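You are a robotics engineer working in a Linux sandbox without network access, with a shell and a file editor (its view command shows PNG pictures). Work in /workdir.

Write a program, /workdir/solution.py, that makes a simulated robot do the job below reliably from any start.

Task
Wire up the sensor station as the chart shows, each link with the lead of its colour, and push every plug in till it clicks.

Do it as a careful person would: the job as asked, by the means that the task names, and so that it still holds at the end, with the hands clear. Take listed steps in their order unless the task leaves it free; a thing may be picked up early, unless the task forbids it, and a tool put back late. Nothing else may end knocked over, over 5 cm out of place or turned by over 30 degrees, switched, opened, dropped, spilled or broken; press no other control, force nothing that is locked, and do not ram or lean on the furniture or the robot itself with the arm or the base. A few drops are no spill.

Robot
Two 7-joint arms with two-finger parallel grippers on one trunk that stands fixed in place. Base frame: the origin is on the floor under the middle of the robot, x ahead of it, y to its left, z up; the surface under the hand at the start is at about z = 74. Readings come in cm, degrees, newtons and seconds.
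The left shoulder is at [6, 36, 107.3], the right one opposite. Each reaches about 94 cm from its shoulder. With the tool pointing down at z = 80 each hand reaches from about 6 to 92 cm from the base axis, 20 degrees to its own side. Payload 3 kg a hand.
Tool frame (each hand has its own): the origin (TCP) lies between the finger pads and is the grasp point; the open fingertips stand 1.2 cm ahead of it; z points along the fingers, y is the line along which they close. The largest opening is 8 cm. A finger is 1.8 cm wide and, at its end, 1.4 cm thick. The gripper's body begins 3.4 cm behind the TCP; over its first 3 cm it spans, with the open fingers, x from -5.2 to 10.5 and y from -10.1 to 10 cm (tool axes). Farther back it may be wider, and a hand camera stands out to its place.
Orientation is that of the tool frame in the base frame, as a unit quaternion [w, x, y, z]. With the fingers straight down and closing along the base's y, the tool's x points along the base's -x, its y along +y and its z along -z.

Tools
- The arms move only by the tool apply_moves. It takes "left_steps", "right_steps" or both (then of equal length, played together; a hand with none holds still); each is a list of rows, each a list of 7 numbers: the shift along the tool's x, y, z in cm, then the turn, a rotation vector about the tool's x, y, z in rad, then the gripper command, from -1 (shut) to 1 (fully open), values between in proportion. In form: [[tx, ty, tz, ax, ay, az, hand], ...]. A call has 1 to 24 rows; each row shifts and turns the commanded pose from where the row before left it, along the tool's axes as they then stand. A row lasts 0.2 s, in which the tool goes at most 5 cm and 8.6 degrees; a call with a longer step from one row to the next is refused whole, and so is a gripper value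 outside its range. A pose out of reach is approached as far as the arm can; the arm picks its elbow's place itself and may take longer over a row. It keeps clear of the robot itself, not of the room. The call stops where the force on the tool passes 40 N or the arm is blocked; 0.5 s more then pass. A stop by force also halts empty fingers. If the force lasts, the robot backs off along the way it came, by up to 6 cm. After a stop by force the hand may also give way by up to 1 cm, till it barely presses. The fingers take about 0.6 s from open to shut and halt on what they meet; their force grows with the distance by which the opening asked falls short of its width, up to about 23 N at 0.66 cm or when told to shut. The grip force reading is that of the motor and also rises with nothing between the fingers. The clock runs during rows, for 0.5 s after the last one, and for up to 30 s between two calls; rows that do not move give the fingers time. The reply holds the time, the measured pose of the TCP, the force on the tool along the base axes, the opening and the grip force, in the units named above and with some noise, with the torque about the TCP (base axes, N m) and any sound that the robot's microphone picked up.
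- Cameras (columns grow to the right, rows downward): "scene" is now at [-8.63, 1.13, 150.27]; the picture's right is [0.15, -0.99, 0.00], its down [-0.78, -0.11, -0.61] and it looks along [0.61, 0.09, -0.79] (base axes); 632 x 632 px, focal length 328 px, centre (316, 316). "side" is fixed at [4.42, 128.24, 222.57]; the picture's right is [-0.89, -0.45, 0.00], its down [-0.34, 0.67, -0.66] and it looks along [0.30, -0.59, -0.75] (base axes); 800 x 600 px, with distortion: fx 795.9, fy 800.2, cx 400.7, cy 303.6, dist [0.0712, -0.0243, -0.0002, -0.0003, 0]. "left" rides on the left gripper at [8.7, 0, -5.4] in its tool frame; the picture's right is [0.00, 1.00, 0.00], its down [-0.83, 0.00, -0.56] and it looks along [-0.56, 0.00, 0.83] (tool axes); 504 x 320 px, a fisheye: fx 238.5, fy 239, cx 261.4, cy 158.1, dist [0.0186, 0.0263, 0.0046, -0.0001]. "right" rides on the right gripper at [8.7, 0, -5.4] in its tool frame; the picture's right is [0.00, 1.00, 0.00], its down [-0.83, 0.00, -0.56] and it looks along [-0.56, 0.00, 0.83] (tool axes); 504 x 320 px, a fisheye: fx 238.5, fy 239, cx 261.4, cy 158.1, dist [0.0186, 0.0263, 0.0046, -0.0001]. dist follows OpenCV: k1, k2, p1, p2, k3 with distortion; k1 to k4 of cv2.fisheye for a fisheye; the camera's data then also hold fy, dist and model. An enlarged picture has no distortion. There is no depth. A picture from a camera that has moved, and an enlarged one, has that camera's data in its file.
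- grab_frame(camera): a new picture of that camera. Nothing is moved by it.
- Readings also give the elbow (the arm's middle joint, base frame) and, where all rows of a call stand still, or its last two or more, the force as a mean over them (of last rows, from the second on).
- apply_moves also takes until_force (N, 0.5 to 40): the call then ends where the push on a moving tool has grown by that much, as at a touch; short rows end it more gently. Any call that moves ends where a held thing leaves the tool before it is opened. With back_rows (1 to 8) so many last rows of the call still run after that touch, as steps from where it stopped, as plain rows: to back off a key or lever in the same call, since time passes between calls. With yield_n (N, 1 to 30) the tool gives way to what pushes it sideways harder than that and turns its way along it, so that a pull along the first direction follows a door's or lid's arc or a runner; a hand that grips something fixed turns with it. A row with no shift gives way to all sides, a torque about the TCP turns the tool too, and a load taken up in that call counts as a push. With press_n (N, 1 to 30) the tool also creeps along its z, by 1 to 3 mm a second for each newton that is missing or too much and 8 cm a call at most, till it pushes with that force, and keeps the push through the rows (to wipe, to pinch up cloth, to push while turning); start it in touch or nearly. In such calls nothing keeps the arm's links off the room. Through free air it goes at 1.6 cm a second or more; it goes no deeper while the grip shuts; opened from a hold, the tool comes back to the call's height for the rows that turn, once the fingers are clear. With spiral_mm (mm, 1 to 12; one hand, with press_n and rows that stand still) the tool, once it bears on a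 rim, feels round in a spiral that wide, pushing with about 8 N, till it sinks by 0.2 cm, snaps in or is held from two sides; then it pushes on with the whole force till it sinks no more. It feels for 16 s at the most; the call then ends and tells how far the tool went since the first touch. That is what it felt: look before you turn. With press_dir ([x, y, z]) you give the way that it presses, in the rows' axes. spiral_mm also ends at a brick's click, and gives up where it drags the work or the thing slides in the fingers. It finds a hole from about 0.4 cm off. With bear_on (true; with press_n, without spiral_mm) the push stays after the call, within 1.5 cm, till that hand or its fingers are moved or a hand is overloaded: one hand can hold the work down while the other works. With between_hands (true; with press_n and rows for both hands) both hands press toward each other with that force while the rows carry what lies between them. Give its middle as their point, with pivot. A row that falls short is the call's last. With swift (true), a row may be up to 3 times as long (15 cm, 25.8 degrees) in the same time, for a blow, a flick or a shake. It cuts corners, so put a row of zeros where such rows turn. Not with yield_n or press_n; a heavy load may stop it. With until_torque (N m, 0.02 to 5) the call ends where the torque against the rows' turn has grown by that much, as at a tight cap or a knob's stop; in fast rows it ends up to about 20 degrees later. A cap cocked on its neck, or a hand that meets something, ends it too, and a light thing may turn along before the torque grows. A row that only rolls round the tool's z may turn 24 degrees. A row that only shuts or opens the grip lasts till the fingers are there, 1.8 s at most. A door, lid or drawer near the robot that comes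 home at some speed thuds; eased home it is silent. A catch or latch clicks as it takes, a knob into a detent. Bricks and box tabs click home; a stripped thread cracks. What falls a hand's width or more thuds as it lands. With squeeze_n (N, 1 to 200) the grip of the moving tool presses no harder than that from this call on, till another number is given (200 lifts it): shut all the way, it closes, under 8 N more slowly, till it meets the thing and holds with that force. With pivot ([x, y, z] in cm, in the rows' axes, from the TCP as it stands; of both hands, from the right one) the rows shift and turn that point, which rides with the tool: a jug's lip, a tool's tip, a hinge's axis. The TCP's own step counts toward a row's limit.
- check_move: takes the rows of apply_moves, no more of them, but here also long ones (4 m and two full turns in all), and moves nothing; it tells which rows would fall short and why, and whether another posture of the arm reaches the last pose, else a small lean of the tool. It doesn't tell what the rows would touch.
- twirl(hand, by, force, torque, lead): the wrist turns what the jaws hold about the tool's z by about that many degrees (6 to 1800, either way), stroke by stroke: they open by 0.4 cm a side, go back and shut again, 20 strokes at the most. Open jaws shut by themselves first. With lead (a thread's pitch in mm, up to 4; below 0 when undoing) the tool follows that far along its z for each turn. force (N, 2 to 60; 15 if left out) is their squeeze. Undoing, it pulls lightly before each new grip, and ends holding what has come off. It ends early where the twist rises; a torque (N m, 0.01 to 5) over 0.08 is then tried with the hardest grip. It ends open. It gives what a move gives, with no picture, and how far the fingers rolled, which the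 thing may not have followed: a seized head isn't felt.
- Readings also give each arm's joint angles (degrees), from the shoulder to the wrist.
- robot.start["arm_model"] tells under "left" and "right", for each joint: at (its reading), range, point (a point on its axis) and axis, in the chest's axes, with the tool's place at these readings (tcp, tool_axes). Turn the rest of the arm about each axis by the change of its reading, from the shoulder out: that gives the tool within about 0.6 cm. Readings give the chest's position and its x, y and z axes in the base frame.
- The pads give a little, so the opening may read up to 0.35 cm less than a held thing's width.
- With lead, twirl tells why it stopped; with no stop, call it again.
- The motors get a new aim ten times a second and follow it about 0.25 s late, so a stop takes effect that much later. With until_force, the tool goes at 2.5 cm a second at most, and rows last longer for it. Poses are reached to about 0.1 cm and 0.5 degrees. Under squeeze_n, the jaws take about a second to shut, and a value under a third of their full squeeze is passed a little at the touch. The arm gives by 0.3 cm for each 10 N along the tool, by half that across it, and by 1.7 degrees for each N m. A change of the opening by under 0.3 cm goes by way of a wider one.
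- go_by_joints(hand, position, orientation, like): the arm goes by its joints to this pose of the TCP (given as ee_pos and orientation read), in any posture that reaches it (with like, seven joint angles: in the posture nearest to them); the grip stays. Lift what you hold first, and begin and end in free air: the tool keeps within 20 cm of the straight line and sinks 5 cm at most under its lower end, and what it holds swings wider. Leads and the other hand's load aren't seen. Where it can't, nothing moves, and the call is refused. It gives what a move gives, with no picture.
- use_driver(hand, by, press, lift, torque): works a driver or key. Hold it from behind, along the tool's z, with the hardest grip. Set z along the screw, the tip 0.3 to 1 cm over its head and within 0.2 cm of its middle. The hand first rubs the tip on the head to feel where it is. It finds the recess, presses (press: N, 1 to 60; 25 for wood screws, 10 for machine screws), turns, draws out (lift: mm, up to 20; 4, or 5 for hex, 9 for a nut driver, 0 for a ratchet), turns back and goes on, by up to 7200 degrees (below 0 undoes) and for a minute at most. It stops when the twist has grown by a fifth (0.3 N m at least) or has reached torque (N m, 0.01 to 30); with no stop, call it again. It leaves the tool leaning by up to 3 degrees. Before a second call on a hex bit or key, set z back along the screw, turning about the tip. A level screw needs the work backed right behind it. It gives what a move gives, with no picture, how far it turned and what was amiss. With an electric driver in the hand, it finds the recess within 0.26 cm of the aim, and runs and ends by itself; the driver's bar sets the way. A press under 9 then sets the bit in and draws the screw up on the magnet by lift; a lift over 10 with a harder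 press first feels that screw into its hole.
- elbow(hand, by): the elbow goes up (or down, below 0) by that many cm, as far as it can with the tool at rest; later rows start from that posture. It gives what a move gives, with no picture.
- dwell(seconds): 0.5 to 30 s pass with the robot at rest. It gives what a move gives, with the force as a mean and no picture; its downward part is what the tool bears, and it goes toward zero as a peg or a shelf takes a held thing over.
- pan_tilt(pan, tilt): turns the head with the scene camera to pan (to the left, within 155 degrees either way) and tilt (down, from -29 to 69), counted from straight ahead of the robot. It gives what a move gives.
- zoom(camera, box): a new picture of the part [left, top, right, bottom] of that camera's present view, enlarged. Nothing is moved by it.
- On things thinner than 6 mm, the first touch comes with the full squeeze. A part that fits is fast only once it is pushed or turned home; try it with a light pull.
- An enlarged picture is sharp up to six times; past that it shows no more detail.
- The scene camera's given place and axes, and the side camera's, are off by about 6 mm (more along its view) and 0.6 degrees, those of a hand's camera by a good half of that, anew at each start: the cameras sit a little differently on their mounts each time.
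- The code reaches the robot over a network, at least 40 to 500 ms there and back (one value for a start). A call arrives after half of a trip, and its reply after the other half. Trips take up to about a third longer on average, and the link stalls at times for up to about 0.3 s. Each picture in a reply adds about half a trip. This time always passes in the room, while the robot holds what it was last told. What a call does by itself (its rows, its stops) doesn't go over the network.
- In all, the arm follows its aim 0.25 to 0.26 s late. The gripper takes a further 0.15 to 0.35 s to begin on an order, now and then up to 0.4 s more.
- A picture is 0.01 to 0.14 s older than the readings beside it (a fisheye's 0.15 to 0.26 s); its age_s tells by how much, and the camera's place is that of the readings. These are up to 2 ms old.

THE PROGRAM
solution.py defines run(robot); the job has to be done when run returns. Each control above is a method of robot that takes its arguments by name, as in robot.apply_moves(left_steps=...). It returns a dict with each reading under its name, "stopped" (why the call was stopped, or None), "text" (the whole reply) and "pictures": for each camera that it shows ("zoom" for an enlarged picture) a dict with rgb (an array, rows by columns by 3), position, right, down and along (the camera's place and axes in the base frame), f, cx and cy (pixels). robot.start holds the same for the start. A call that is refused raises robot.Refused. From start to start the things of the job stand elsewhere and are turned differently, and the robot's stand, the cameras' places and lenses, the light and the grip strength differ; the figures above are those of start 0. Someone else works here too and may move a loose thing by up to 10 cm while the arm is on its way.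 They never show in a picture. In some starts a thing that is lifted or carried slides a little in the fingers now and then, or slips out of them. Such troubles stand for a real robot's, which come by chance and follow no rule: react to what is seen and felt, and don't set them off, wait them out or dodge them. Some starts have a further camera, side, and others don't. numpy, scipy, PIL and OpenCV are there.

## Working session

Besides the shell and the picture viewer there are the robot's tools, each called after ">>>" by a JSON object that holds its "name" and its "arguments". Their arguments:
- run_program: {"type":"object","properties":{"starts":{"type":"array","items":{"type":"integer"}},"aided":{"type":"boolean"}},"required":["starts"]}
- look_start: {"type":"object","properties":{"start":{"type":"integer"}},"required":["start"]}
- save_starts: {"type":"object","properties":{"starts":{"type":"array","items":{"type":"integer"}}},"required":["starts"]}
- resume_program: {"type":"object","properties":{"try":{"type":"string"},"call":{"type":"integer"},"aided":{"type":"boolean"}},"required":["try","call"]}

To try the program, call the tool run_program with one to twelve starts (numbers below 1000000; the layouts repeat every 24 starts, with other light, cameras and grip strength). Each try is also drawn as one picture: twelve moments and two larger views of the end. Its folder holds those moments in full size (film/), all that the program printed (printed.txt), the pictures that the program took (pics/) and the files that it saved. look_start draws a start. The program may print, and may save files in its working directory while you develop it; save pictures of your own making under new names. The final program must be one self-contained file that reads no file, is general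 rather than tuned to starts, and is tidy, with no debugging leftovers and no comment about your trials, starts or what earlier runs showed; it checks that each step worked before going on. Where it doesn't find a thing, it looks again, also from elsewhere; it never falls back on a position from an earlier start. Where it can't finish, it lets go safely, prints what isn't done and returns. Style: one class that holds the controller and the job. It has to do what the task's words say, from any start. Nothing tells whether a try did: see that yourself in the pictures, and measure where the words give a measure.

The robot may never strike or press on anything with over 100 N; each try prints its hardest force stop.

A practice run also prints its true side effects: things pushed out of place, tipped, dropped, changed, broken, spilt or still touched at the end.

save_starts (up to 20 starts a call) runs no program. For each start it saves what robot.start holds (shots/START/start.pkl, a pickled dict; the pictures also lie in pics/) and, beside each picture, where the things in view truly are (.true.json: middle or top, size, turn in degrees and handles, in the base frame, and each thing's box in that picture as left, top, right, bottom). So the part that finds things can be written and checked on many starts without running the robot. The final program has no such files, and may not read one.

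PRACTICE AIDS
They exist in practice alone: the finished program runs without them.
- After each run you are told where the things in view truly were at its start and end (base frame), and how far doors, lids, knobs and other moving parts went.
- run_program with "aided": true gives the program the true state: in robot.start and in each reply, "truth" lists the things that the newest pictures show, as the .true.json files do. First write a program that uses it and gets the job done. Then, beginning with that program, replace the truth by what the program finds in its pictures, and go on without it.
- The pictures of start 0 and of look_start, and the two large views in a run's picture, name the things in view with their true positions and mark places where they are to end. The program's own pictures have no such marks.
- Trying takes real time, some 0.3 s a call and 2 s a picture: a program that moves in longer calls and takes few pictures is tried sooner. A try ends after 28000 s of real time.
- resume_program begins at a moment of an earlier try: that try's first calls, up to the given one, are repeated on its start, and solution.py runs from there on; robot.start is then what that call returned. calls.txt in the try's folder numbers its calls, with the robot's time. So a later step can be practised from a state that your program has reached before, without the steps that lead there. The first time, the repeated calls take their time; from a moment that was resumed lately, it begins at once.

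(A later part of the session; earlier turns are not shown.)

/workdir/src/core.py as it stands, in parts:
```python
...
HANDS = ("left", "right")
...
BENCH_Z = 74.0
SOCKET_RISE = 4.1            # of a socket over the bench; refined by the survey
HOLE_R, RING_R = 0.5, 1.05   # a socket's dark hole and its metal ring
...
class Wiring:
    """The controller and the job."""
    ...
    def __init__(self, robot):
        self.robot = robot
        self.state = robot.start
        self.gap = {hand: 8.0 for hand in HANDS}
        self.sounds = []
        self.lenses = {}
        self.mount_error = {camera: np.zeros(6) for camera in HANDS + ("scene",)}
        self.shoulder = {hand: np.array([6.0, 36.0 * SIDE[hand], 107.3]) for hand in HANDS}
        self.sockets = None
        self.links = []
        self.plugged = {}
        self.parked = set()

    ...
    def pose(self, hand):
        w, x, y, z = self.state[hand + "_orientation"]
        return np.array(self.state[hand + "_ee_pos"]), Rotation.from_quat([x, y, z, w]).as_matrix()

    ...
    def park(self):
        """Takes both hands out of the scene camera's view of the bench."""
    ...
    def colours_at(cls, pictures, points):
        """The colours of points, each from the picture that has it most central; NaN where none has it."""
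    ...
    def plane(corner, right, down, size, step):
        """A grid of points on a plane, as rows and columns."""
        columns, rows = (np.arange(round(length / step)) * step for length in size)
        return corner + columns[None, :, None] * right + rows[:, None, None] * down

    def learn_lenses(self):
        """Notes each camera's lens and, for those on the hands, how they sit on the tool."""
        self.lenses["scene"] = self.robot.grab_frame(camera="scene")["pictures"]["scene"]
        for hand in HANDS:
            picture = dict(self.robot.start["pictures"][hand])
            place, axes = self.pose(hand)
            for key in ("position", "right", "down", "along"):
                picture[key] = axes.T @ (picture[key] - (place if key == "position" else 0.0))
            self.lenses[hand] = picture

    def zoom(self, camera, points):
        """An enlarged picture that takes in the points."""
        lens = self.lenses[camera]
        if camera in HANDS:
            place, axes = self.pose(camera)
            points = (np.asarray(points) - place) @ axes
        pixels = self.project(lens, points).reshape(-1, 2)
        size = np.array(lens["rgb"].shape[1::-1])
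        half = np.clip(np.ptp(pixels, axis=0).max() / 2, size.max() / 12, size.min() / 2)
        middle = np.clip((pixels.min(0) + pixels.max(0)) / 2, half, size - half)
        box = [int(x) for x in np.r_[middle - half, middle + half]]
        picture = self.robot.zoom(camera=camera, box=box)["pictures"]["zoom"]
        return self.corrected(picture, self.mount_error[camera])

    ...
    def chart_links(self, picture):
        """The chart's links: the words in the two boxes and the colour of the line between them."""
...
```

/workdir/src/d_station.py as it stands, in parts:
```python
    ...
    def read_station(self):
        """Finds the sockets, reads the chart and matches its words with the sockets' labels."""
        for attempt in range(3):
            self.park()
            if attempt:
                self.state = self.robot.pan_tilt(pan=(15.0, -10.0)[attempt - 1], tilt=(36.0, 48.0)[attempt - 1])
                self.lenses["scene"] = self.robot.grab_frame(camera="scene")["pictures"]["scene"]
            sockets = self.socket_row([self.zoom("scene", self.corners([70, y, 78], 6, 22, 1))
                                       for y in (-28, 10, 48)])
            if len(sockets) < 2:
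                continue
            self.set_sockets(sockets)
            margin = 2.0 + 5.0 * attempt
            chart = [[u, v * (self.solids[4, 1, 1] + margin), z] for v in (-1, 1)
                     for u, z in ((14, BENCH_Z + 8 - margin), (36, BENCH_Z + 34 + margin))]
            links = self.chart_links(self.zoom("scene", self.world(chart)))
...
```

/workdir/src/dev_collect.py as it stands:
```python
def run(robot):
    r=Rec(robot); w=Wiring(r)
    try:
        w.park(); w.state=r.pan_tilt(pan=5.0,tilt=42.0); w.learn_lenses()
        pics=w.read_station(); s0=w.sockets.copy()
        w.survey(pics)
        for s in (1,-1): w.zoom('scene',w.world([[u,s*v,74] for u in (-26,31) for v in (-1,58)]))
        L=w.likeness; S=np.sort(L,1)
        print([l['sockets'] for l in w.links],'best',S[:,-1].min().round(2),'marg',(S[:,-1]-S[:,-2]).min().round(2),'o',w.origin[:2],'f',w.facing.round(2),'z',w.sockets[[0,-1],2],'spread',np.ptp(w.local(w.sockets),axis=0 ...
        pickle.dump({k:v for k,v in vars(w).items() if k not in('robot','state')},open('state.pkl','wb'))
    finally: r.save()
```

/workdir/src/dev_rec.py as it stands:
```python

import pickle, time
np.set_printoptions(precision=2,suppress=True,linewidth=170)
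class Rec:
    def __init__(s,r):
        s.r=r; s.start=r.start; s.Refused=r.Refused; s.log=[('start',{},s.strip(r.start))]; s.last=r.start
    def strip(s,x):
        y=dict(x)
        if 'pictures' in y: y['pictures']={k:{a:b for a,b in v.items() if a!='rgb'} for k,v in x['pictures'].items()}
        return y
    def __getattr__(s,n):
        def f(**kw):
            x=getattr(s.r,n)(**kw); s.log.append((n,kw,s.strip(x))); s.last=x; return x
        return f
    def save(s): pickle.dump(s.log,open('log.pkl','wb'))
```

View /workdir/tmp/a.png

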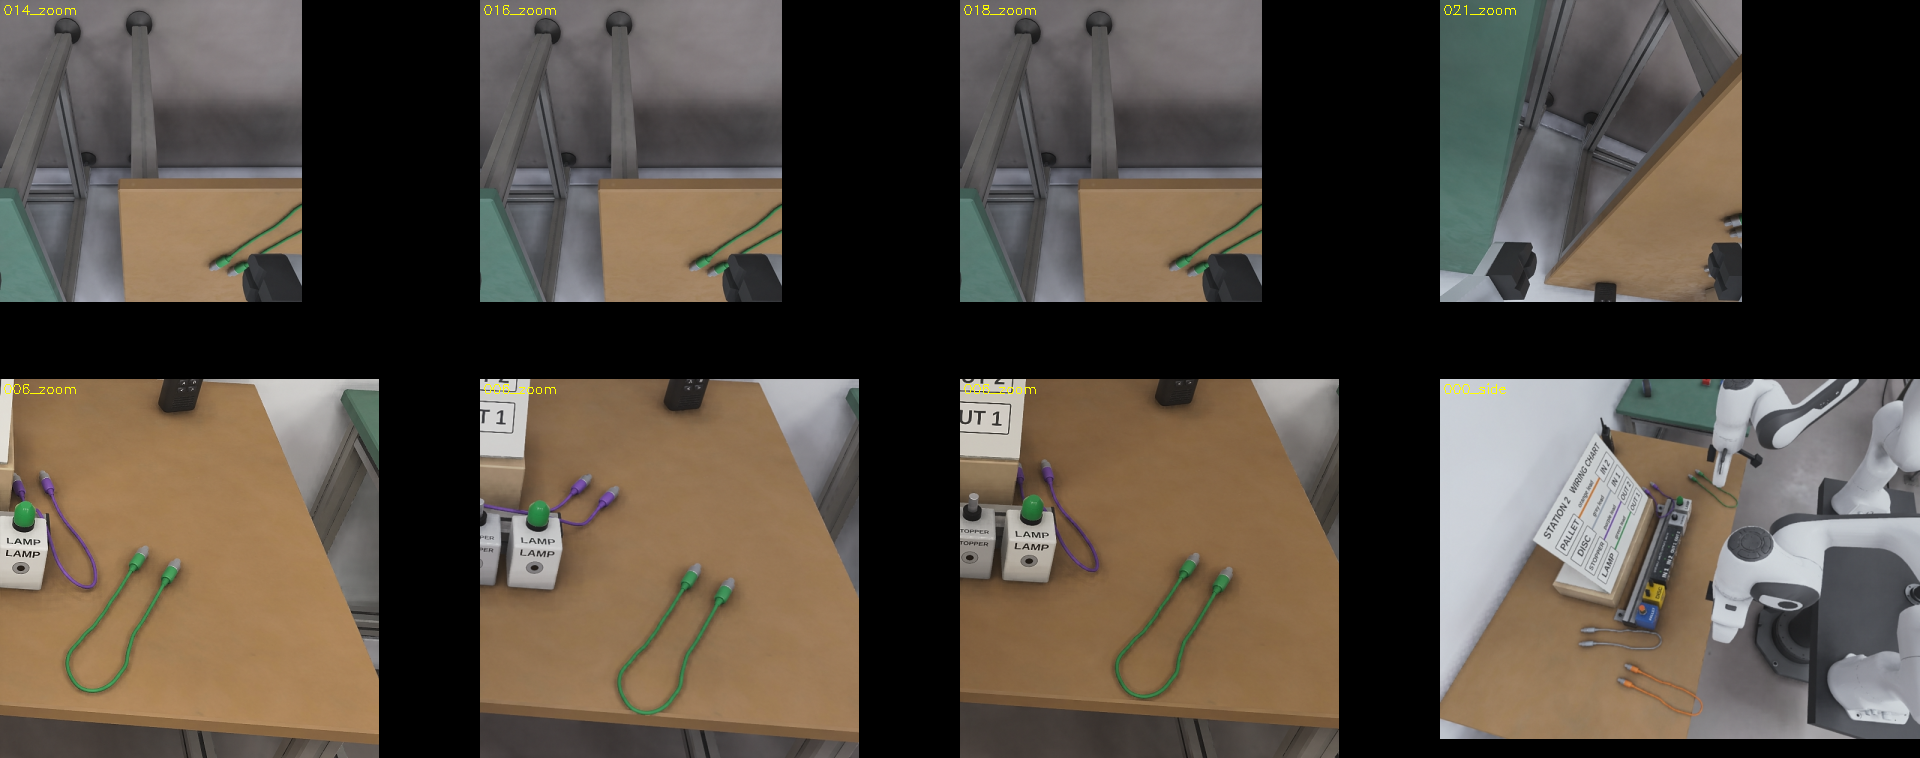

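```bash
cd /workdir; python3 - <<'E'
p='src/c_camera.py';s=open(p).read()
a=s.index("    def learn_lenses");b=s.index("    def zoom")
s=s[:a]+'''    def hand_lens(self, hand):
        """The hand's camera in the tool's own axes."""
        lens = dict(self.state["pictures"][hand])
        place, axes = self.pose(hand)
        lens["position"] = lens["position"] - place
        return dict(lens, **{key: axes.T @ lens[key] for key in ("position", "right", "down", "along")})

    def turn_head(self, pan, tilt):
        self.robot.pan_tilt(pan=pan, tilt=tilt)
        self.lenses["scene"] = self.robot.grab_frame(camera="scene")["pictures"]["scene"]

'''+s[b:]
open(p,'w').write(s)
p='src/a_head.py';s=open(p).read()
s=s.replace("self.lenses = {}","self.lenses = {hand: self.hand_lens(hand) for hand in HANDS}")
open(p,'w').write(s)
p='src/d_station.py';s=open(p).read()
a=s.index("        for attempt in range(3):\n            self.park()");b=s.index("            sockets = self.socket_row")
s=s[:a]+'''        self.park()
        for attempt, head in enumerate(((5.0, 42.0), (15.0, 36.0), (-5.0, 48.0))):
            self.turn_head(*head)
'''+s[b:]
open(p,'w').write(s)
p='src/dev_collect.py';s=open(p).read()
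s=s.replace("        w.park(); w.state=r.pan_tilt(pan=5.0,tilt=42.0); w.learn_lenses()\n","")
s=s.replace("        pickle.dump({k","        print({k:v for k,v in w.mount_error.items()})\n        pickle.dump({k")
open(p,'w').write(s)
E
cat src/a_head.py src/b_motion.py src/c_camera.py src/d_station.py > src/core.py; cat src/core.py src/dev_rec.py src/dev_collect.py > solution.py
```

```text
(no output)
```

>>> {"name": "run_program", "arguments": {"starts": [10], "aided": true}}

```text
start 10: the program ran to its end; ended at 52 s after 34 calls; force stops 0; side effects: none; picture: runs/011_start10/film.png
truly, at the start (base frame, cm): orange lead middle [58.6, 53.3, 74.3]; orange plug middle [72.4, 53.6, 74.7], turned 82.0 degrees; orange plug middle [71.7, 49.3, 74.7], turned 82.0 degrees; grey lead middle [75.8, 40.7, 74.3]; grey plug middle [88.4, 45.7, 74.7], turned 107.0 degrees; grey plug middle [89.7, 41.5, 74.7], turned 107.0 degrees; purple lead middle [80.4, -14.1, 77.4]; purple plug middle [90.3, -21.2, 74.7], turned 56.0 degrees; purple plug middle [87.8, -24.9, 74.7], turned 56.0 degrees; green lead middle [59.8, -28.5, 74.3]; green plug middle [72.5, -33.6, 74.7], turned 59.0 degrees; green plug middle [70.3, -37.4, 74.7], turned 59.0 degrees; wiring chart middle [95.0, 9.4, 95.3], turned -89.0 degrees
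truly, at the end (base frame, cm): orange lead middle [58.6, 53.3, 74.3]; orange plug middle [72.4, 53.6, 74.7], turned 82.0 degrees; orange plug middle [71.7, 49.3, 74.7], turned 82.0 degrees; grey lead middle [75.8, 40.7, 74.3]; grey plug middle [88.4, 45.7, 74.7], turned 107.0 degrees; grey plug middle [89.7, 41.5, 74.7], turned 107.0 degrees; purple lead middle [80.4, -14.1, 77.4]; purple plug middle [90.3, -21.2, 74.7], turned 56.0 degrees; purple plug middle [87.8, -24.9, 74.7], turned 56.0 degrees; green lead middle [59.8, -28.5, 74.3]; green plug middle [72.5, -33.6, 74.7], turned 59.0 degrees; green plug middle [70.3, -37.4, 74.7], turned 59.0 degrees
[[0, 3], [1, 2], [6, 5], [7, 4]] best 0.91 marg 0.08 o [69.05  9.98] f -0.03 z [77.98 77.99] spread [ 0.05 46.11  0.08]
{'left': array([-0.18, -0.12,  0.89, -0.  ,  0.01, -0.  ]), 'right': array([ 0.27,  0.07,  0.3 , -0.  ,  0.  ,  0.  ]), 'scene': array([ 0.1 , -0.04, -0.21,  0.  ,  0.  , -0.01])}
```

```bash
cd /workdir; sed -i 's/^SOCKET_RISE = 4.1 /SOCKET_RISE = 4.0 /' src/a_head.py; cat > tmp/io_.py <<'E'
import json,glob,pickle,numpy as np,cv2
np.set_printoptions(precision=2,suppress=True,linewidth=170)
def load(f):
    f=f[:-4] if f.endswith('.png') else f
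    j=json.load(open(f+'.json'));j={k:np.array(v) if isinstance(v,list) else v for k,v in j.items()};j['rgb']=cv2.imread(f+'.png')[...,::-1].copy();return j
def zooms(run): return sorted(glob.glob(f'{run}/pics/*zoom.png'))
def truth(s):
    T={}
    for f in glob.glob(f'shots/{s%24}/pics/*.true.json'):
        for t in json.load(open(f))['things']: T[(t['name'],tuple(t['centre']))]=t
    return list(T.values())
class Fake:
    def __init__(s,n=0): s.start=pickle.load(open(f'shots/{n%24}/start.pkl','rb'))
E
cat > tmp/t4.py <<'E'
import sys; sys.path[:0]=['src','tmp']
from core import *; from io_ import *
ch=lambda c:np.log((c[...,[0,2]]+8)/(c[...,[1]]+8))
def pol(d): return '%4.0f/%.2f'%(np.degrees(np.arctan2(d[1],d[0])),np.hypot(*d))
for s in (1,3,7,10,14,15,17,21):
    w=Wiring(Fake(s)); Z=zooms(f'runs/010_start{s}'); P=[load(f) for f in Z[:3]]
    g=w.plane(np.array([100,70,74.4]),-np.array([0,1.,0]),-np.array([1.,0,0]),(120,55),0.1); C=w.colours_at(P,g)
    base=np.nanmedian(ch(C).reshape(-1,2),0); D=cv2.GaussianBlur(ch(np.nan_to_num(C))-base,(0,0),1.5)
    links=w.chart_links(load(Z[3])); out=f'{s:2d} base {base} lum {np.nanmedian(C):.0f} chart '+' '.join(pol(ch(l['colour'])-base) for l in links)+' lead'
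    for n in('green','purple','grey','orange'):
        t=[t for t in truth(s) if t['name']==n+' plug']; t=max(t,key=lambda t:abs(t['centre'][1]-10))
        r,c=int((100-t['centre'][0])*10),int((70-t['centre'][1])*10); d=D[r-15:r+25,c-18:c+18].reshape(-1,2)
        pr=ch(links[('green','purple','grey','orange').index(n)]['colour'])-base
        k=np.argsort(-(d@pr))[:80]; out+=' '+pol(np.median(d[k],0))
    m=np.linalg.norm(ch(C)-base,axis=-1)[340:480,450:750]
    print(out,'bg',np.nanpercentile(m,[50,90]))
E
python3 tmp/t4.py
```

```text
 1 base [ 0.23 -0.33] lum 98 chart -171/0.92   84/0.92  126/0.43  -48/0.39 lead -171/0.94   82/0.97  126/0.43  -46/0.58 bg [0.03 0.05]
 3 base [ 0.24 -0.35] lum 124 chart -172/0.91   84/0.92  125/0.43  -55/0.36 lead -169/1.01   81/1.01  125/0.44  -51/0.62 bg [0.02 0.04]
 7 base [ 0.2  -0.25] lum 122 chart -172/0.91   83/0.93  127/0.43  -47/0.39 lead -169/1.01   82/1.00  126/0.44  -47/0.59 bg [0.02 0.05]
10 base [ 0.22 -0.3 ] lum 113 chart -172/0.93   84/0.94  126/0.43  -52/0.40 lead -169/1.04   81/1.02  125/0.44  -49/0.59 bg [0.02 0.04]
14 base [ 0.25 -0.35] lum 96 chart -171/0.94   84/0.93  126/0.43  -45/0.43 lead -169/1.01   83/0.96  126/0.43  -49/0.56 bg [0.03 0.04]
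15 base [ 0.21 -0.27] lum 106 chart -172/0.90   84/0.92  126/0.43  -50/0.39 lead -170/0.98   82/1.01  125/0.44  -47/0.62 bg [0.02 0.05]
17 base [ 0.21 -0.3 ] lum 118 chart -172/0.91   84/0.92  125/0.44  -48/0.37 lead -171/0.94   82/0.98  125/0.44  -43/0.52 bg [0.02 0.04]
21 base [ 0.18 -0.28] lum 106 chart -171/0.96   83/0.96  126/0.43  -48/0.38 lead -169/0.99   82/0.98  126/0.44  -48/0.62 bg [0.03 0.05]
```

```bash
cd /workdir; ls; ls src tmp runs; cat src/a_head.py src/b_motion.py
```

```text
pics
runs
shots
solution.py
src
start0
tmp
runs:
003_start0
004_start0
005_start0
006_start0
007_start19
007_start5
008_start0
009_start0
010_start1
010_start10
010_start14
010_start15
010_start17
010_start21
010_start3
010_start7
011_start10

src:
a_head.py
b_motion.py
c_camera.py
core.py
d_station.py
dev_collect.py
dev_rec.py

tmp:
a.png
b.png
base.py
io_.py
m0.png
m1.png
m2.png
m3.png
mont.py
t2.py
t3.py
t4.py
tile.py
tri.py
"""Wires the sensor station as its chart shows.

Lengths are in cm and angles in degrees, in the base frame unless said otherwise.
The station frame has u into the sockets, v along their row to the left, and z up.
"""
import cv2
import numpy as np
from scipy.optimize import least_squares, linear_sum_assignment
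from scipy.spatial.transform import Rotation

HANDS = ("left", "right")
SIDE = {"left": 1, "right": -1}
UP = np.array([0.0, 0.0, 1.0])
BENCH_Z = 74.0
SOCKET_RISE = 4.0            # of a socket over the bench; refined by the survey
HOLE_R, RING_R = 0.5, 1.05   # a socket's dark hole and its metal ring

# A plug along its axis, from its middle: tail, coloured body, metal sleeve, pin.
TAIL, REAR, SLEEVE, FRONT, TIP = -2.75, -1.8, 0.5, 1.75, 2.75
PLUG_R, PIN_R, CABLE_R = 0.75, 0.45, 0.23
LEAD_LENGTH = 46.0

PLUG_TILT = 17.0             # the fingers lean this far toward the plug's tip
PLUG_HOLD = -0.85            # the TCP's place along the plug
PLUG_GAP, CABLE_GAP = 2.7, 2.0
CARRY_Z = BENCH_Z + 12.5
STAND_OFF = 7.5              # of the TCP from the sockets while it travels along them
MAP_STEP = 0.1


class Wiring:
    """The controller and the job."""

    class Trouble(Exception):
        """The job cannot go on."""

    def __init__(self, robot):
        self.robot = robot
        self.state = robot.start
        self.gap = {hand: 8.0 for hand in HANDS}
        self.sounds = []
        self.lenses = {hand: self.hand_lens(hand) for hand in HANDS}
        self.mount_error = {camera: np.zeros(6) for camera in HANDS + ("scene",)}
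        self.shoulder = {hand: np.array([6.0, 36.0 * SIDE[hand], 107.3]) for hand in HANDS}
        self.sockets = None
        self.links = []
        self.plugged = {}
        self.parked = set()

    # ------------------------------------------------------------------ motion

    @staticmethod
    def unit(v):
        return v / np.maximum(np.linalg.norm(v, axis=-1, keepdims=True), 1e-9)

    @staticmethod
    def heading(yaw):
        yaw = np.radians(yaw)
        return np.stack([np.cos(yaw), np.sin(yaw), np.zeros_like(yaw)], -1)

    @staticmethod
    def bearing(v):
        return np.degrees(np.arctan2(v[..., 1], v[..., 0]))

    @staticmethod
    def wrap(angle):
        return (angle + 180.0) % 360.0 - 180.0

    @classmethod
    def tool_axes(cls, yaw, tilt):
        """The tool's axes as columns: fingers down, leaning by tilt toward the heading yaw."""
        yaw, tilt = np.broadcast_arrays(np.asarray(yaw, float), np.radians(tilt))
        ahead, tilt = cls.heading(yaw), tilt[..., None]
        z = ahead * np.sin(tilt) - UP * np.cos(tilt)
        y = np.cross(UP, ahead)
        return np.stack([np.cross(y, z), y, z], -1)

    def pose(self, hand):
        w, x, y, z = self.state[hand + "_orientation"]
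        return np.array(self.state[hand + "_ee_pos"]), Rotation.from_quat([x, y, z, w]).as_matrix()

    def stance(self, hand):
        """The TCP, the yaw and the tilt as they are now."""
        place, axes = self.pose(hand)
        yaw = self.wrap(self.bearing(axes[:, 1]) - 90.0)
        return place, yaw, np.degrees(np.arcsin(axes[:, 2] @ self.heading(yaw)))

    def width(self, hand):
        return self.state[hand + "_gripper_width"]

    def play(self, hand, steps, **options):
        """Runs the steps (shift and turn); returns why they were stopped, if they were."""
        grip = self.gap[hand] / 4.0 - 1.0
        rows = [[float(x) for x in step] + [grip] for step in steps]
        self.parked.discard(hand)
        for first in range(0, len(rows), 24):
            self.state = self.robot.apply_moves(**{hand + "_steps": rows[first:first + 24]}, **options)
            self.sounds += [line for line in self.state["text"].splitlines() if line.startswith("heard")]
            if self.state["stopped"]:
                break
        return self.state["stopped"]

    def heard(self, sound, since):
        return any(sound in line for line in self.sounds[since:])

    def move(self, hand, *stances, step=4.0, rest=0, **options):
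        """Goes in straight lines through the stances (place, yaw, tilt)."""
        place, axes = self.pose(hand)
        start = self.stance(hand)
        steps = []
        for goal in stances:
            turn = np.hypot(goal[1] - start[1], goal[2] - start[2])
            count = int(max(1, np.ceil(np.linalg.norm(goal[0] - start[0]) / step), np.ceil(turn / 7.0)))
            for share in np.arange(1, count + 1) / count:
                there, yaw, tilt = (a + share * (np.asarray(b) - a) for a, b in zip(start, goal))
                turned = self.tool_axes(yaw, tilt)
                twist = Rotation.from_matrix(axes.T @ turned).as_rotvec()
                twist *= min(1.0, 0.148 / max(np.linalg.norm(twist), 1e-9))
                steps.append(np.r_[axes.T @ (there - place), twist])
                place, axes = there, axes @ Rotation.from_rotvec(twist).as_matrix()
            start = goal
        return self.play(hand, steps + [np.zeros(6)] * rest, **options)

    def shift(self, hand, by, step=4.0, **options):
        """Shifts the tool without turning it."""
        count = int(max(1, np.ceil(np.linalg.norm(by) / step)))
        return self.play(hand, [np.r_[self.pose(hand)[1].T @ by / count, 0, 0, 0]] * count, **options)

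    def settle(self, hand, goal, within=0.1):
        """Takes out what the arm is off from a stance in free air."""
        for _ in range(3):
            if np.linalg.norm(goal[0] - self.pose(hand)[0]) < within:
                break
            self.move(hand, (goal[0] + 0.25 * (self.pose(hand)[0] - goal[0]), *goal[1:]))
        return np.linalg.norm(goal[0] - self.pose(hand)[0]) < 0.5

    def set_gap(self, hand, gap):
        self.gap[hand] = gap
        self.play(hand, [np.zeros(6)] * 5)

    def travel(self, hand, goal, **options):
        """Takes the empty hand to a stance, high over the station's modules."""
        place, yaw, tilt = self.stance(hand)
        height = BENCH_Z + 17.0
        way = []
        if np.linalg.norm((goal[0] - place)[:2]) > 4.0 or abs(goal[1] - yaw) > 15.0:
            way.append((np.r_[place[:2], max(place[2], height)], yaw, tilt))
            way.append((np.r_[goal[0][:2], max(goal[0][2], height)], *goal[1:]))
        return self.move(hand, *way, goal, **options)

    def park(self):
        """Takes both hands out of the scene camera's view of the bench."""
        for hand in HANDS:
            if hand not in self.parked:
                place, yaw, tilt = self.stance(hand)
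                self.move(hand, (np.r_[place[:2], max(place[2], BENCH_Z + 17.0)], yaw, tilt),
                          (np.array([30.0, 60.0 * SIDE[hand], 110.0]), 0.0, 0.0))
                self.parked.add(hand)

    def spare_reach(self, hand, place, yaw, tilt):
        """How far stances lie within the arm's reach; below 0 where they don't."""
        arm = place - 21.0 * self.tool_axes(yaw, tilt)[..., 2] - self.shoulder[hand]
        axis = self.tool_axes(yaw, tilt)[..., 2]
        along = np.sum(arm * axis, -1)
        across = np.linalg.norm(arm - along[..., None] * axis, axis=-1)
        outward = SIDE[hand] * (yaw - self.bearing(arm))
        return np.minimum(69.8 - np.hypot(along, across - 8.8), 0.2 * (105.0 - np.maximum(outward, -outward - 40.0)))
```

```bash
cd /workdir; cat src/c_camera.py src/d_station.py src/dev_rec.py src/dev_collect.py
```

```text
    # ----------------------------------------------------------------- cameras

    @staticmethod
    def camera_axes(picture):
        return np.stack([picture["right"], picture["down"], picture["along"]], -1)

    @classmethod
    def corrected(cls, picture, error):
        """The picture with its camera shifted and turned by an error given in the camera's axes."""
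        axes = cls.camera_axes(picture)
        right, down, along = (axes @ Rotation.from_rotvec(error[3:]).as_matrix()).T
        return dict(picture, position=picture["position"] + axes @ error[:3], right=right, down=down, along=along)

    @classmethod
    def project(cls, picture, points):
        local = (np.asarray(points, float) - picture["position"]) @ cls.camera_axes(picture)
        if picture.get("model") == "fisheye":
            radius = np.maximum(np.linalg.norm(local[..., :2], axis=-1), 1e-9)
            angle = np.arctan2(radius, local[..., 2])
            scale = angle * np.polyval(np.r_[picture["dist"][::-1], 1.0], angle ** 2) / radius
        else:
            scale = 1.0 / np.maximum(local[..., 2], 1e-3)
        return local[..., :2] * scale[..., None] * picture["f"] + [picture["cx"], picture["cy"]]

    @staticmethod
    def sample(image, pixels, outside=0.0):
        """The image's values at pixels given as (column, row) in the last axis."""
        flat = np.clip(pixels.reshape(-1, 2), -1e4, 1e4).astype(np.float32) - 0.5
        padded = np.vstack([flat, np.zeros((-len(flat) % 1024, 2), np.float32)]).reshape(-1, 1024, 2)
        values = cv2.remap(image, padded, None, cv2.INTER_LINEAR, borderValue=(outside,) * 4)
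        return values.reshape(-1, *image.shape[2:])[:len(flat)].reshape(*pixels.shape[:-1], *image.shape[2:])

    @classmethod
    def colours_at(cls, pictures, points):
        """The colours of points, each from the picture that has it most central; NaN where none has it."""
        colours = np.full(points.shape, np.nan, np.float32)
        best = np.full(points.shape[:-1], 0.497)
        for picture in pictures:
            pixels = cls.project(picture, points)
            offside = np.abs(pixels / picture["rgb"].shape[1::-1] - 0.5).max(-1)
            better = offside < best
            colours[better] = cls.sample(picture["rgb"].astype(np.float32), pixels)[better]
            best = np.minimum(best, offside)
        return colours

    @staticmethod
    def plane(corner, right, down, size, step):
        """A grid of points on a plane, as rows and columns."""
        columns, rows = (np.arange(round(length / step)) * step for length in size)
        return corner + columns[None, :, None] * right + rows[:, None, None] * down

    def hand_lens(self, hand):
        """The hand's camera in the tool's own axes."""
        lens = dict(self.state["pictures"][hand])
        place, axes = self.pose(hand)
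        lens["position"] = lens["position"] - place
        return dict(lens, **{key: axes.T @ lens[key] for key in ("position", "right", "down", "along")})

    def turn_head(self, pan, tilt):
        self.robot.pan_tilt(pan=pan, tilt=tilt)
        self.lenses["scene"] = self.robot.grab_frame(camera="scene")["pictures"]["scene"]

    def zoom(self, camera, points):
        """An enlarged picture that takes in the points."""
        lens = self.lenses[camera]
        if camera in HANDS:
            place, axes = self.pose(camera)
            points = (np.asarray(points) - place) @ axes
        pixels = self.project(lens, points).reshape(-1, 2)
        size = np.array(lens["rgb"].shape[1::-1])
        half = np.clip(np.ptp(pixels, axis=0).max() / 2, size.max() / 12, size.min() / 2)
        middle = np.clip((pixels.min(0) + pixels.max(0)) / 2, half, size - half)
        box = [int(x) for x in np.r_[middle - half, middle + half]]
        picture = self.robot.zoom(camera=camera, box=box)["pictures"]["zoom"]
        return self.corrected(picture, self.mount_error[camera])

    def aim(self, hand, target, yaw, tilt, distance, elevation):
        """The stance from which the hand's camera sees the target from this far and this high."""
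        elevation = np.radians(elevation)
        eye = target + distance * (UP * np.sin(elevation) - self.heading(yaw) * np.cos(elevation))
        return eye - self.tool_axes(yaw, tilt) @ self.lenses[hand]["position"], yaw, tilt

    @staticmethod
    def corners(middle, *half):
        return np.asarray(middle) + np.array(half) * (np.indices((2, 2, 2)).reshape(3, -1).T * 2 - 1)

    # ------------------------------------------------------- station and chart

    def set_sockets(self, sockets):
        """Keeps the sockets, ordered from right to left, and the station frame that they give."""
        self.sockets = sockets
        self.origin = sockets.mean(0) * [1, 1, 0]
        self.facing = -np.degrees(np.arctan(np.polyfit(sockets[:, 1], sockets[:, 0], 1)[0]))
        self.inward, self.across = self.heading(self.facing), self.heading(self.facing + 90.0)
        self.frame = np.stack([self.inward, self.across, UP], -1)
        first, last = self.local(sockets[[0, -1]])[:, 1]
        level = sockets[:, 2].mean()
        self.solids = np.array([
            [[0.0, first - 3.3, BENCH_Z], [6.4, last + 3.3, level + 4.0]],     # modules
            [[2.6, first - 1.7, BENCH_Z], [5.8, last + 1.7, level + 8.5]],     # what stands on them
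            [[6.1, first - 4.5, BENCH_Z], [10.6, last + 4.5, level + 2.2]],    # rail
            [[10.5, first - 4.2, BENCH_Z], [14.0, last + 4.2, BENCH_Z + 1.0]],  # its feet
            [[14.3, first + 0.3, BENCH_Z], [37.0, last - 0.3, level + 4.3]],   # the chart's plinth
            [[15.5, first + 1.0, BENCH_Z], [37.0, last - 1.0, level + 31.0]],  # chart
        ])

    def local(self, points):
        return (points - self.origin) @ self.frame

    def world(self, points):
        return np.asarray(points, float) @ self.frame.T + self.origin

    @staticmethod
    def ring_match(colours, step):
        """How much each place of a front view looks like a socket: a dark hole in an even ring."""
        grey = np.nan_to_num(colours).mean(-1)
        half = int(RING_R / step) + 1
        radius = np.hypot(*np.mgrid[-half:half + 1, -half:half + 1]) * step
        weight = np.clip((0.9 * RING_R - radius) / step + 0.5, 0, 1)
        weight /= weight.sum()
        shape = np.clip((radius - HOLE_R) / max(step, 0.1) + 0.5, 0, 1)
        shape -= np.sum(shape * weight)
        shape /= np.sqrt(np.sum(shape ** 2 * weight))
        mean = cv2.filter2D(grey, -1, weight)
        spread = np.maximum(cv2.filter2D(grey ** 2, -1, weight) - mean ** 2, 0)
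        return cv2.filter2D(grey, -1, shape * weight) / np.sqrt(spread + 30.0)

    @staticmethod
    def peaks(image, least, apart):
        """Rows and columns of the image's peaks, the highest first."""
        top = cv2.dilate(image, np.ones((apart, apart), np.uint8))
        found = np.argwhere((image >= top) & (image > least))
        return found[np.argsort(-image[tuple(found.T)])]

    def socket_row(self, pictures):
        """The longest level row of sockets in the scene camera's pictures."""
        eye, step = pictures[0]["position"], 0.08
        grid = self.plane(np.array([70.0, 75.0, 94.0]), -np.array([0, 1.0, 0]), -UP, (135.0, 36.0), step)
        colours = self.colours_at(pictures, grid)
        match = np.max([self.ring_match(colours, step * scale) for scale in (0.85, 1.0, 1.18)], 0)
        found = self.peaks(match, 0.72, 31)[:60]
        rays = grid[tuple(found.T)] - eye
        points = eye + rays * ((BENCH_Z + SOCKET_RISE - eye[2]) / rays[:, 2:])
        best, best_score = points[:0], 0.0
        for i, j in zip(*np.triu_indices(len(points), 1)):
            line = self.unit(points[j] - points[i])
            near = np.flatnonzero(np.abs(np.cross(points - points[i], line)[:, 2]) < 0.35)
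            near = near[np.argsort(points[near, 1])]
            for run in np.split(near, np.flatnonzero(np.diff(points[near, 1]) > 12.0) + 1):
                score = np.sum(match[tuple(found[run].T)] - 0.6)
                if abs(line[1]) > 0.85 and score > best_score:
                    best, best_score = points[run], score
        return best

    def socket_pixel(self, picture, socket, search):
        """Where the picture shows the socket that is expected there, or None."""
        step, half = 0.04, search + RING_R
        grid = self.plane(socket + half * (self.across + UP), -self.across, -UP, (2 * half, 2 * half), step)
        match = self.ring_match(self.colours_at([picture], grid), step)
        match[np.linalg.norm(grid - socket, axis=-1) > search] = 0
        if match.max() < 0.8:
            return None
        weight = np.maximum(match - (match.max() - 0.1), 0)
        return self.project(picture, np.tensordot(weight, grid, 2) / weight.sum())

    @staticmethod
    def word_image(colours):
        """The print on a plain patch, cut out and scaled to one size, for comparing words."""
        grey = np.nan_to_num(colours).mean(-1).astype(np.float32)
        ink = np.abs(grey - np.median(np.r_[grey[0], grey[-1], grey[:, 0], grey[:, -1]]))
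        ink = np.clip(ink / max(np.percentile(ink, 97), 1.0), 0, 1)
        rows = np.flatnonzero((ink > 0.5).mean(1) > 0.08)
        rows = max(np.split(rows, np.flatnonzero(np.diff(rows) > 1) + 1), key=len)
        if len(rows) < 3:
            return np.zeros((24, 120), np.float32)
        ink = ink[rows[0]:rows[-1] + 1]
        columns = np.flatnonzero((ink > 0.5).any(0))
        word = cv2.resize(ink[:, columns[0]:columns[-1] + 1], (120, 24), interpolation=cv2.INTER_AREA)
        word = cv2.GaussianBlur(word, (0, 0), 1.2)
        word -= word.mean()
        return word / max(np.linalg.norm(word), 1e-6)

    def chart_links(self, picture):
        """The chart's links: the words in the two boxes and the colour of the line between them."""
        rgb = picture["rgb"].astype(np.float32)
        darkest = cv2.GaussianBlur(rgb.min(-1), (0, 0), 0.6)
        paper = cv2.morphologyEx(darkest, cv2.MORPH_CLOSE, np.ones((21, 21), np.uint8))
        bright = (darkest > 0.8 * paper).astype(np.uint8)
        boxes = []
        contours, nesting = cv2.findContours(bright, cv2.RETR_CCOMP, cv2.CHAIN_APPROX_NONE)
        for contour, (_, _, child, parent) in zip(contours, nesting[0]):
            area = cv2.contourArea(contour)
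            if parent >= 0 or child < 0 or not 0.002 < area / bright.size < 0.05:
                continue
            quad = cv2.approxPolyDP(contour, 0.03 * cv2.arcLength(contour, True), True)[:, 0]
            if len(quad) != 4 or abs(cv2.contourArea(quad) / area - 1) > 0.15:
                continue
            quad = quad[np.argsort(quad[:, 0])]
            quad = np.vstack([side[np.argsort(side[:, 1])] for side in (quad[:2], quad[2:])]).astype(np.float32)
            flat = cv2.getPerspectiveTransform(quad, np.float32([[0, 0], [0, 100], [240, 0], [240, 100]]))
            word = self.word_image(cv2.warpPerspective(rgb, flat, (240, 100))[12:-12, 7:-7])
            boxes.append((quad[:2].mean(0), quad[2:].mean(0), word))
        links = []
        for _, start, first_word in boxes:
            for end, _, second_word in boxes:
                if end[0] - start[0] < 20:
                    continue
                line = start + np.linspace(0.1, 0.9, 40)[:, None] * (end - start) + 0.5
                band = line[:, None] + np.arange(-3, 4)[:, None] * [0, 1]
                shade = self.sample(darkest / np.maximum(paper, 1), band)
                if np.mean(shade.min(1) < 0.88) > 0.95:
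                    colour = np.median(self.sample(rgb, band[:, shade.mean(0).argmin()]), 0)
                    links.append({"words": (first_word, second_word), "colour": colour})
        return links

    def read_station(self):
        """Finds the sockets, reads the chart and matches its words with the sockets' labels."""
        self.park()
        for attempt, head in enumerate(((5.0, 42.0), (15.0, 36.0), (-5.0, 48.0))):
            self.turn_head(*head)
            sockets = self.socket_row([self.zoom("scene", self.corners([70, y, 78], 6, 22, 1))
                                       for y in (-28, 10, 48)])
            if len(sockets) < 2:
                continue
            self.set_sockets(sockets)
            margin = 2.0 + 5.0 * attempt
            chart = [[u, v * (self.solids[4, 1, 1] + margin), z] for v in (-1, 1)
                     for u, z in ((14, BENCH_Z + 8 - margin), (36, BENCH_Z + 34 + margin))]
            links = self.chart_links(self.zoom("scene", self.world(chart)))
            if not links or 2 * len(links) != len(sockets):
                continue
            pictures = [self.zoom("scene", part[:, None] + self.corners([0, 0, 0], 1, 4, 3))
                        for part in np.array_split(sockets, 2)]
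            labels = [self.word_image(self.colours_at(pictures, self.plane(
                socket + 2.55 * self.across + 3.3 * UP, -self.across, -UP, (5.1, 2.0), 0.025))) for socket in sockets]
            words = [word for link in links for word in link["words"]]
            likeness = np.array([[np.sum(word * label) for label in labels] for word in words])
            rows, chosen = linear_sum_assignment(-likeness)
            if likeness[rows, chosen].min() > 0.45:
                self.likeness = likeness
                self.links = [{"sockets": [int(s) for s in pair], "colour": link["colour"]}
                              for link, pair in zip(links, chosen.reshape(-1, 2))]
                return pictures
        raise self.Trouble("the chart and the sockets' labels could not be read")

    def adjust(self, sightings, sockets, socket_doubt, camera_doubt):
        """The camera's error and the sockets' places that best explain the sightings."""
        def misfit(x):
            places = sockets + x[6:].reshape(-1, 3)
            parts = [(self.project(self.corrected(picture, x[:6]), places[index]) - pixel) / (0.002 * picture["f"])
                     for picture, index, pixel in sightings]
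            return np.concatenate(parts + [x[:6] / camera_doubt, x[6:] / socket_doubt])

        x = least_squares(misfit, np.zeros(6 + sockets.size), loss="soft_l1", x_scale="jac").x
        return x[:6], sockets + x[6:].reshape(-1, 3)

    def survey(self, scene_pictures):
        """Measures the sockets with the hands' cameras, and with them each camera's error."""
        sockets = self.sockets.copy()
        views = ((0, 15, 30, 40), (0, 22, 21, 28), (-30, 15, 23, 42), (30, 15, 23, 42), (0, 0, 23, 54),
                 (-15, 20, 26, 35), (15, 20, 26, 35), (0, 10, 27, 48))
        for hand, part in zip(("right", "left"), np.array_split(np.arange(len(sockets)), 2)):
            sightings = []
            for count, (yaw, *view) in enumerate(views, 1):
                stance = self.aim(hand, sockets[part].mean(0), self.facing + yaw, *view)
                self.move(hand, stance, rest=2)
                picture = self.zoom(hand, sockets[part][:, None] + self.corners([0, 0, 0], 1, 3, 2))
                pixels = [self.socket_pixel(picture, socket, 2.4) for socket in sockets[part]]
                sightings += [(picture, i, pixel) for i, pixel in enumerate(pixels) if pixel is not None]
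                if count >= 5 and np.bincount([s[1] for s in sightings], minlength=len(part)).min() >= 4:
                    break
            if np.bincount([s[1] for s in sightings], minlength=len(part)).min() < 2:
                raise self.Trouble(f"the {hand} hand's camera does not find the sockets")
            self.mount_error[hand], sockets[part] = self.adjust(sightings, sockets[part], 3.0,
                                                                [0.3, 0.3, 0.5, 0.006, 0.006, 0.006])
            self.park()
        sightings = [(picture, i, self.socket_pixel(picture, socket, 1.0))
                     for picture in scene_pictures for i, socket in enumerate(self.sockets)]
        self.mount_error["scene"], _ = self.adjust([s for s in sightings if s[2] is not None], sockets, 0.01,
                                                   [0.6, 0.6, 1.0, 0.01, 0.01, 0.01])
        self.set_sockets(sockets)


import pickle, time
np.set_printoptions(precision=2,suppress=True,linewidth=170)
class Rec:
    def __init__(s,r):
        s.r=r; s.start=r.start; s.Refused=r.Refused; s.log=[('start',{},s.strip(r.start))]; s.last=r.start
    def strip(s,x):
        y=dict(x)
        if 'pictures' in y: y['pictures']={k:{a:b for a,b in v.items() if a!='rgb'} for k,v in x['pictures'].items()}
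        return y
    def __getattr__(s,n):
        def f(**kw):
            x=getattr(s.r,n)(**kw); s.log.append((n,kw,s.strip(x))); s.last=x; return x
        return f
    def save(s): pickle.dump(s.log,open('log.pkl','wb'))
def run(robot):
    r=Rec(robot); w=Wiring(r)
    try:
        pics=w.read_station(); s0=w.sockets.copy()
        w.survey(pics)
        for s in (1,-1): w.zoom('scene',w.world([[u,s*v,74] for u in (-26,31) for v in (-1,58)]))
        L=w.likeness; S=np.sort(L,1)
        print([l['sockets'] for l in w.links],'best',S[:,-1].min().round(2),'marg',(S[:,-1]-S[:,-2]).min().round(2),'o',w.origin[:2],'f',w.facing.round(2),'z',w.sockets[[0,-1],2],'spread',np.ptp(w.local(w.sockets),axis=0))
        print({k:v for k,v in w.mount_error.items()})
        pickle.dump({k:v for k,v in vars(w).items() if k not in('robot','state')},open('state.pkl','wb'))
    finally: r.save()
```

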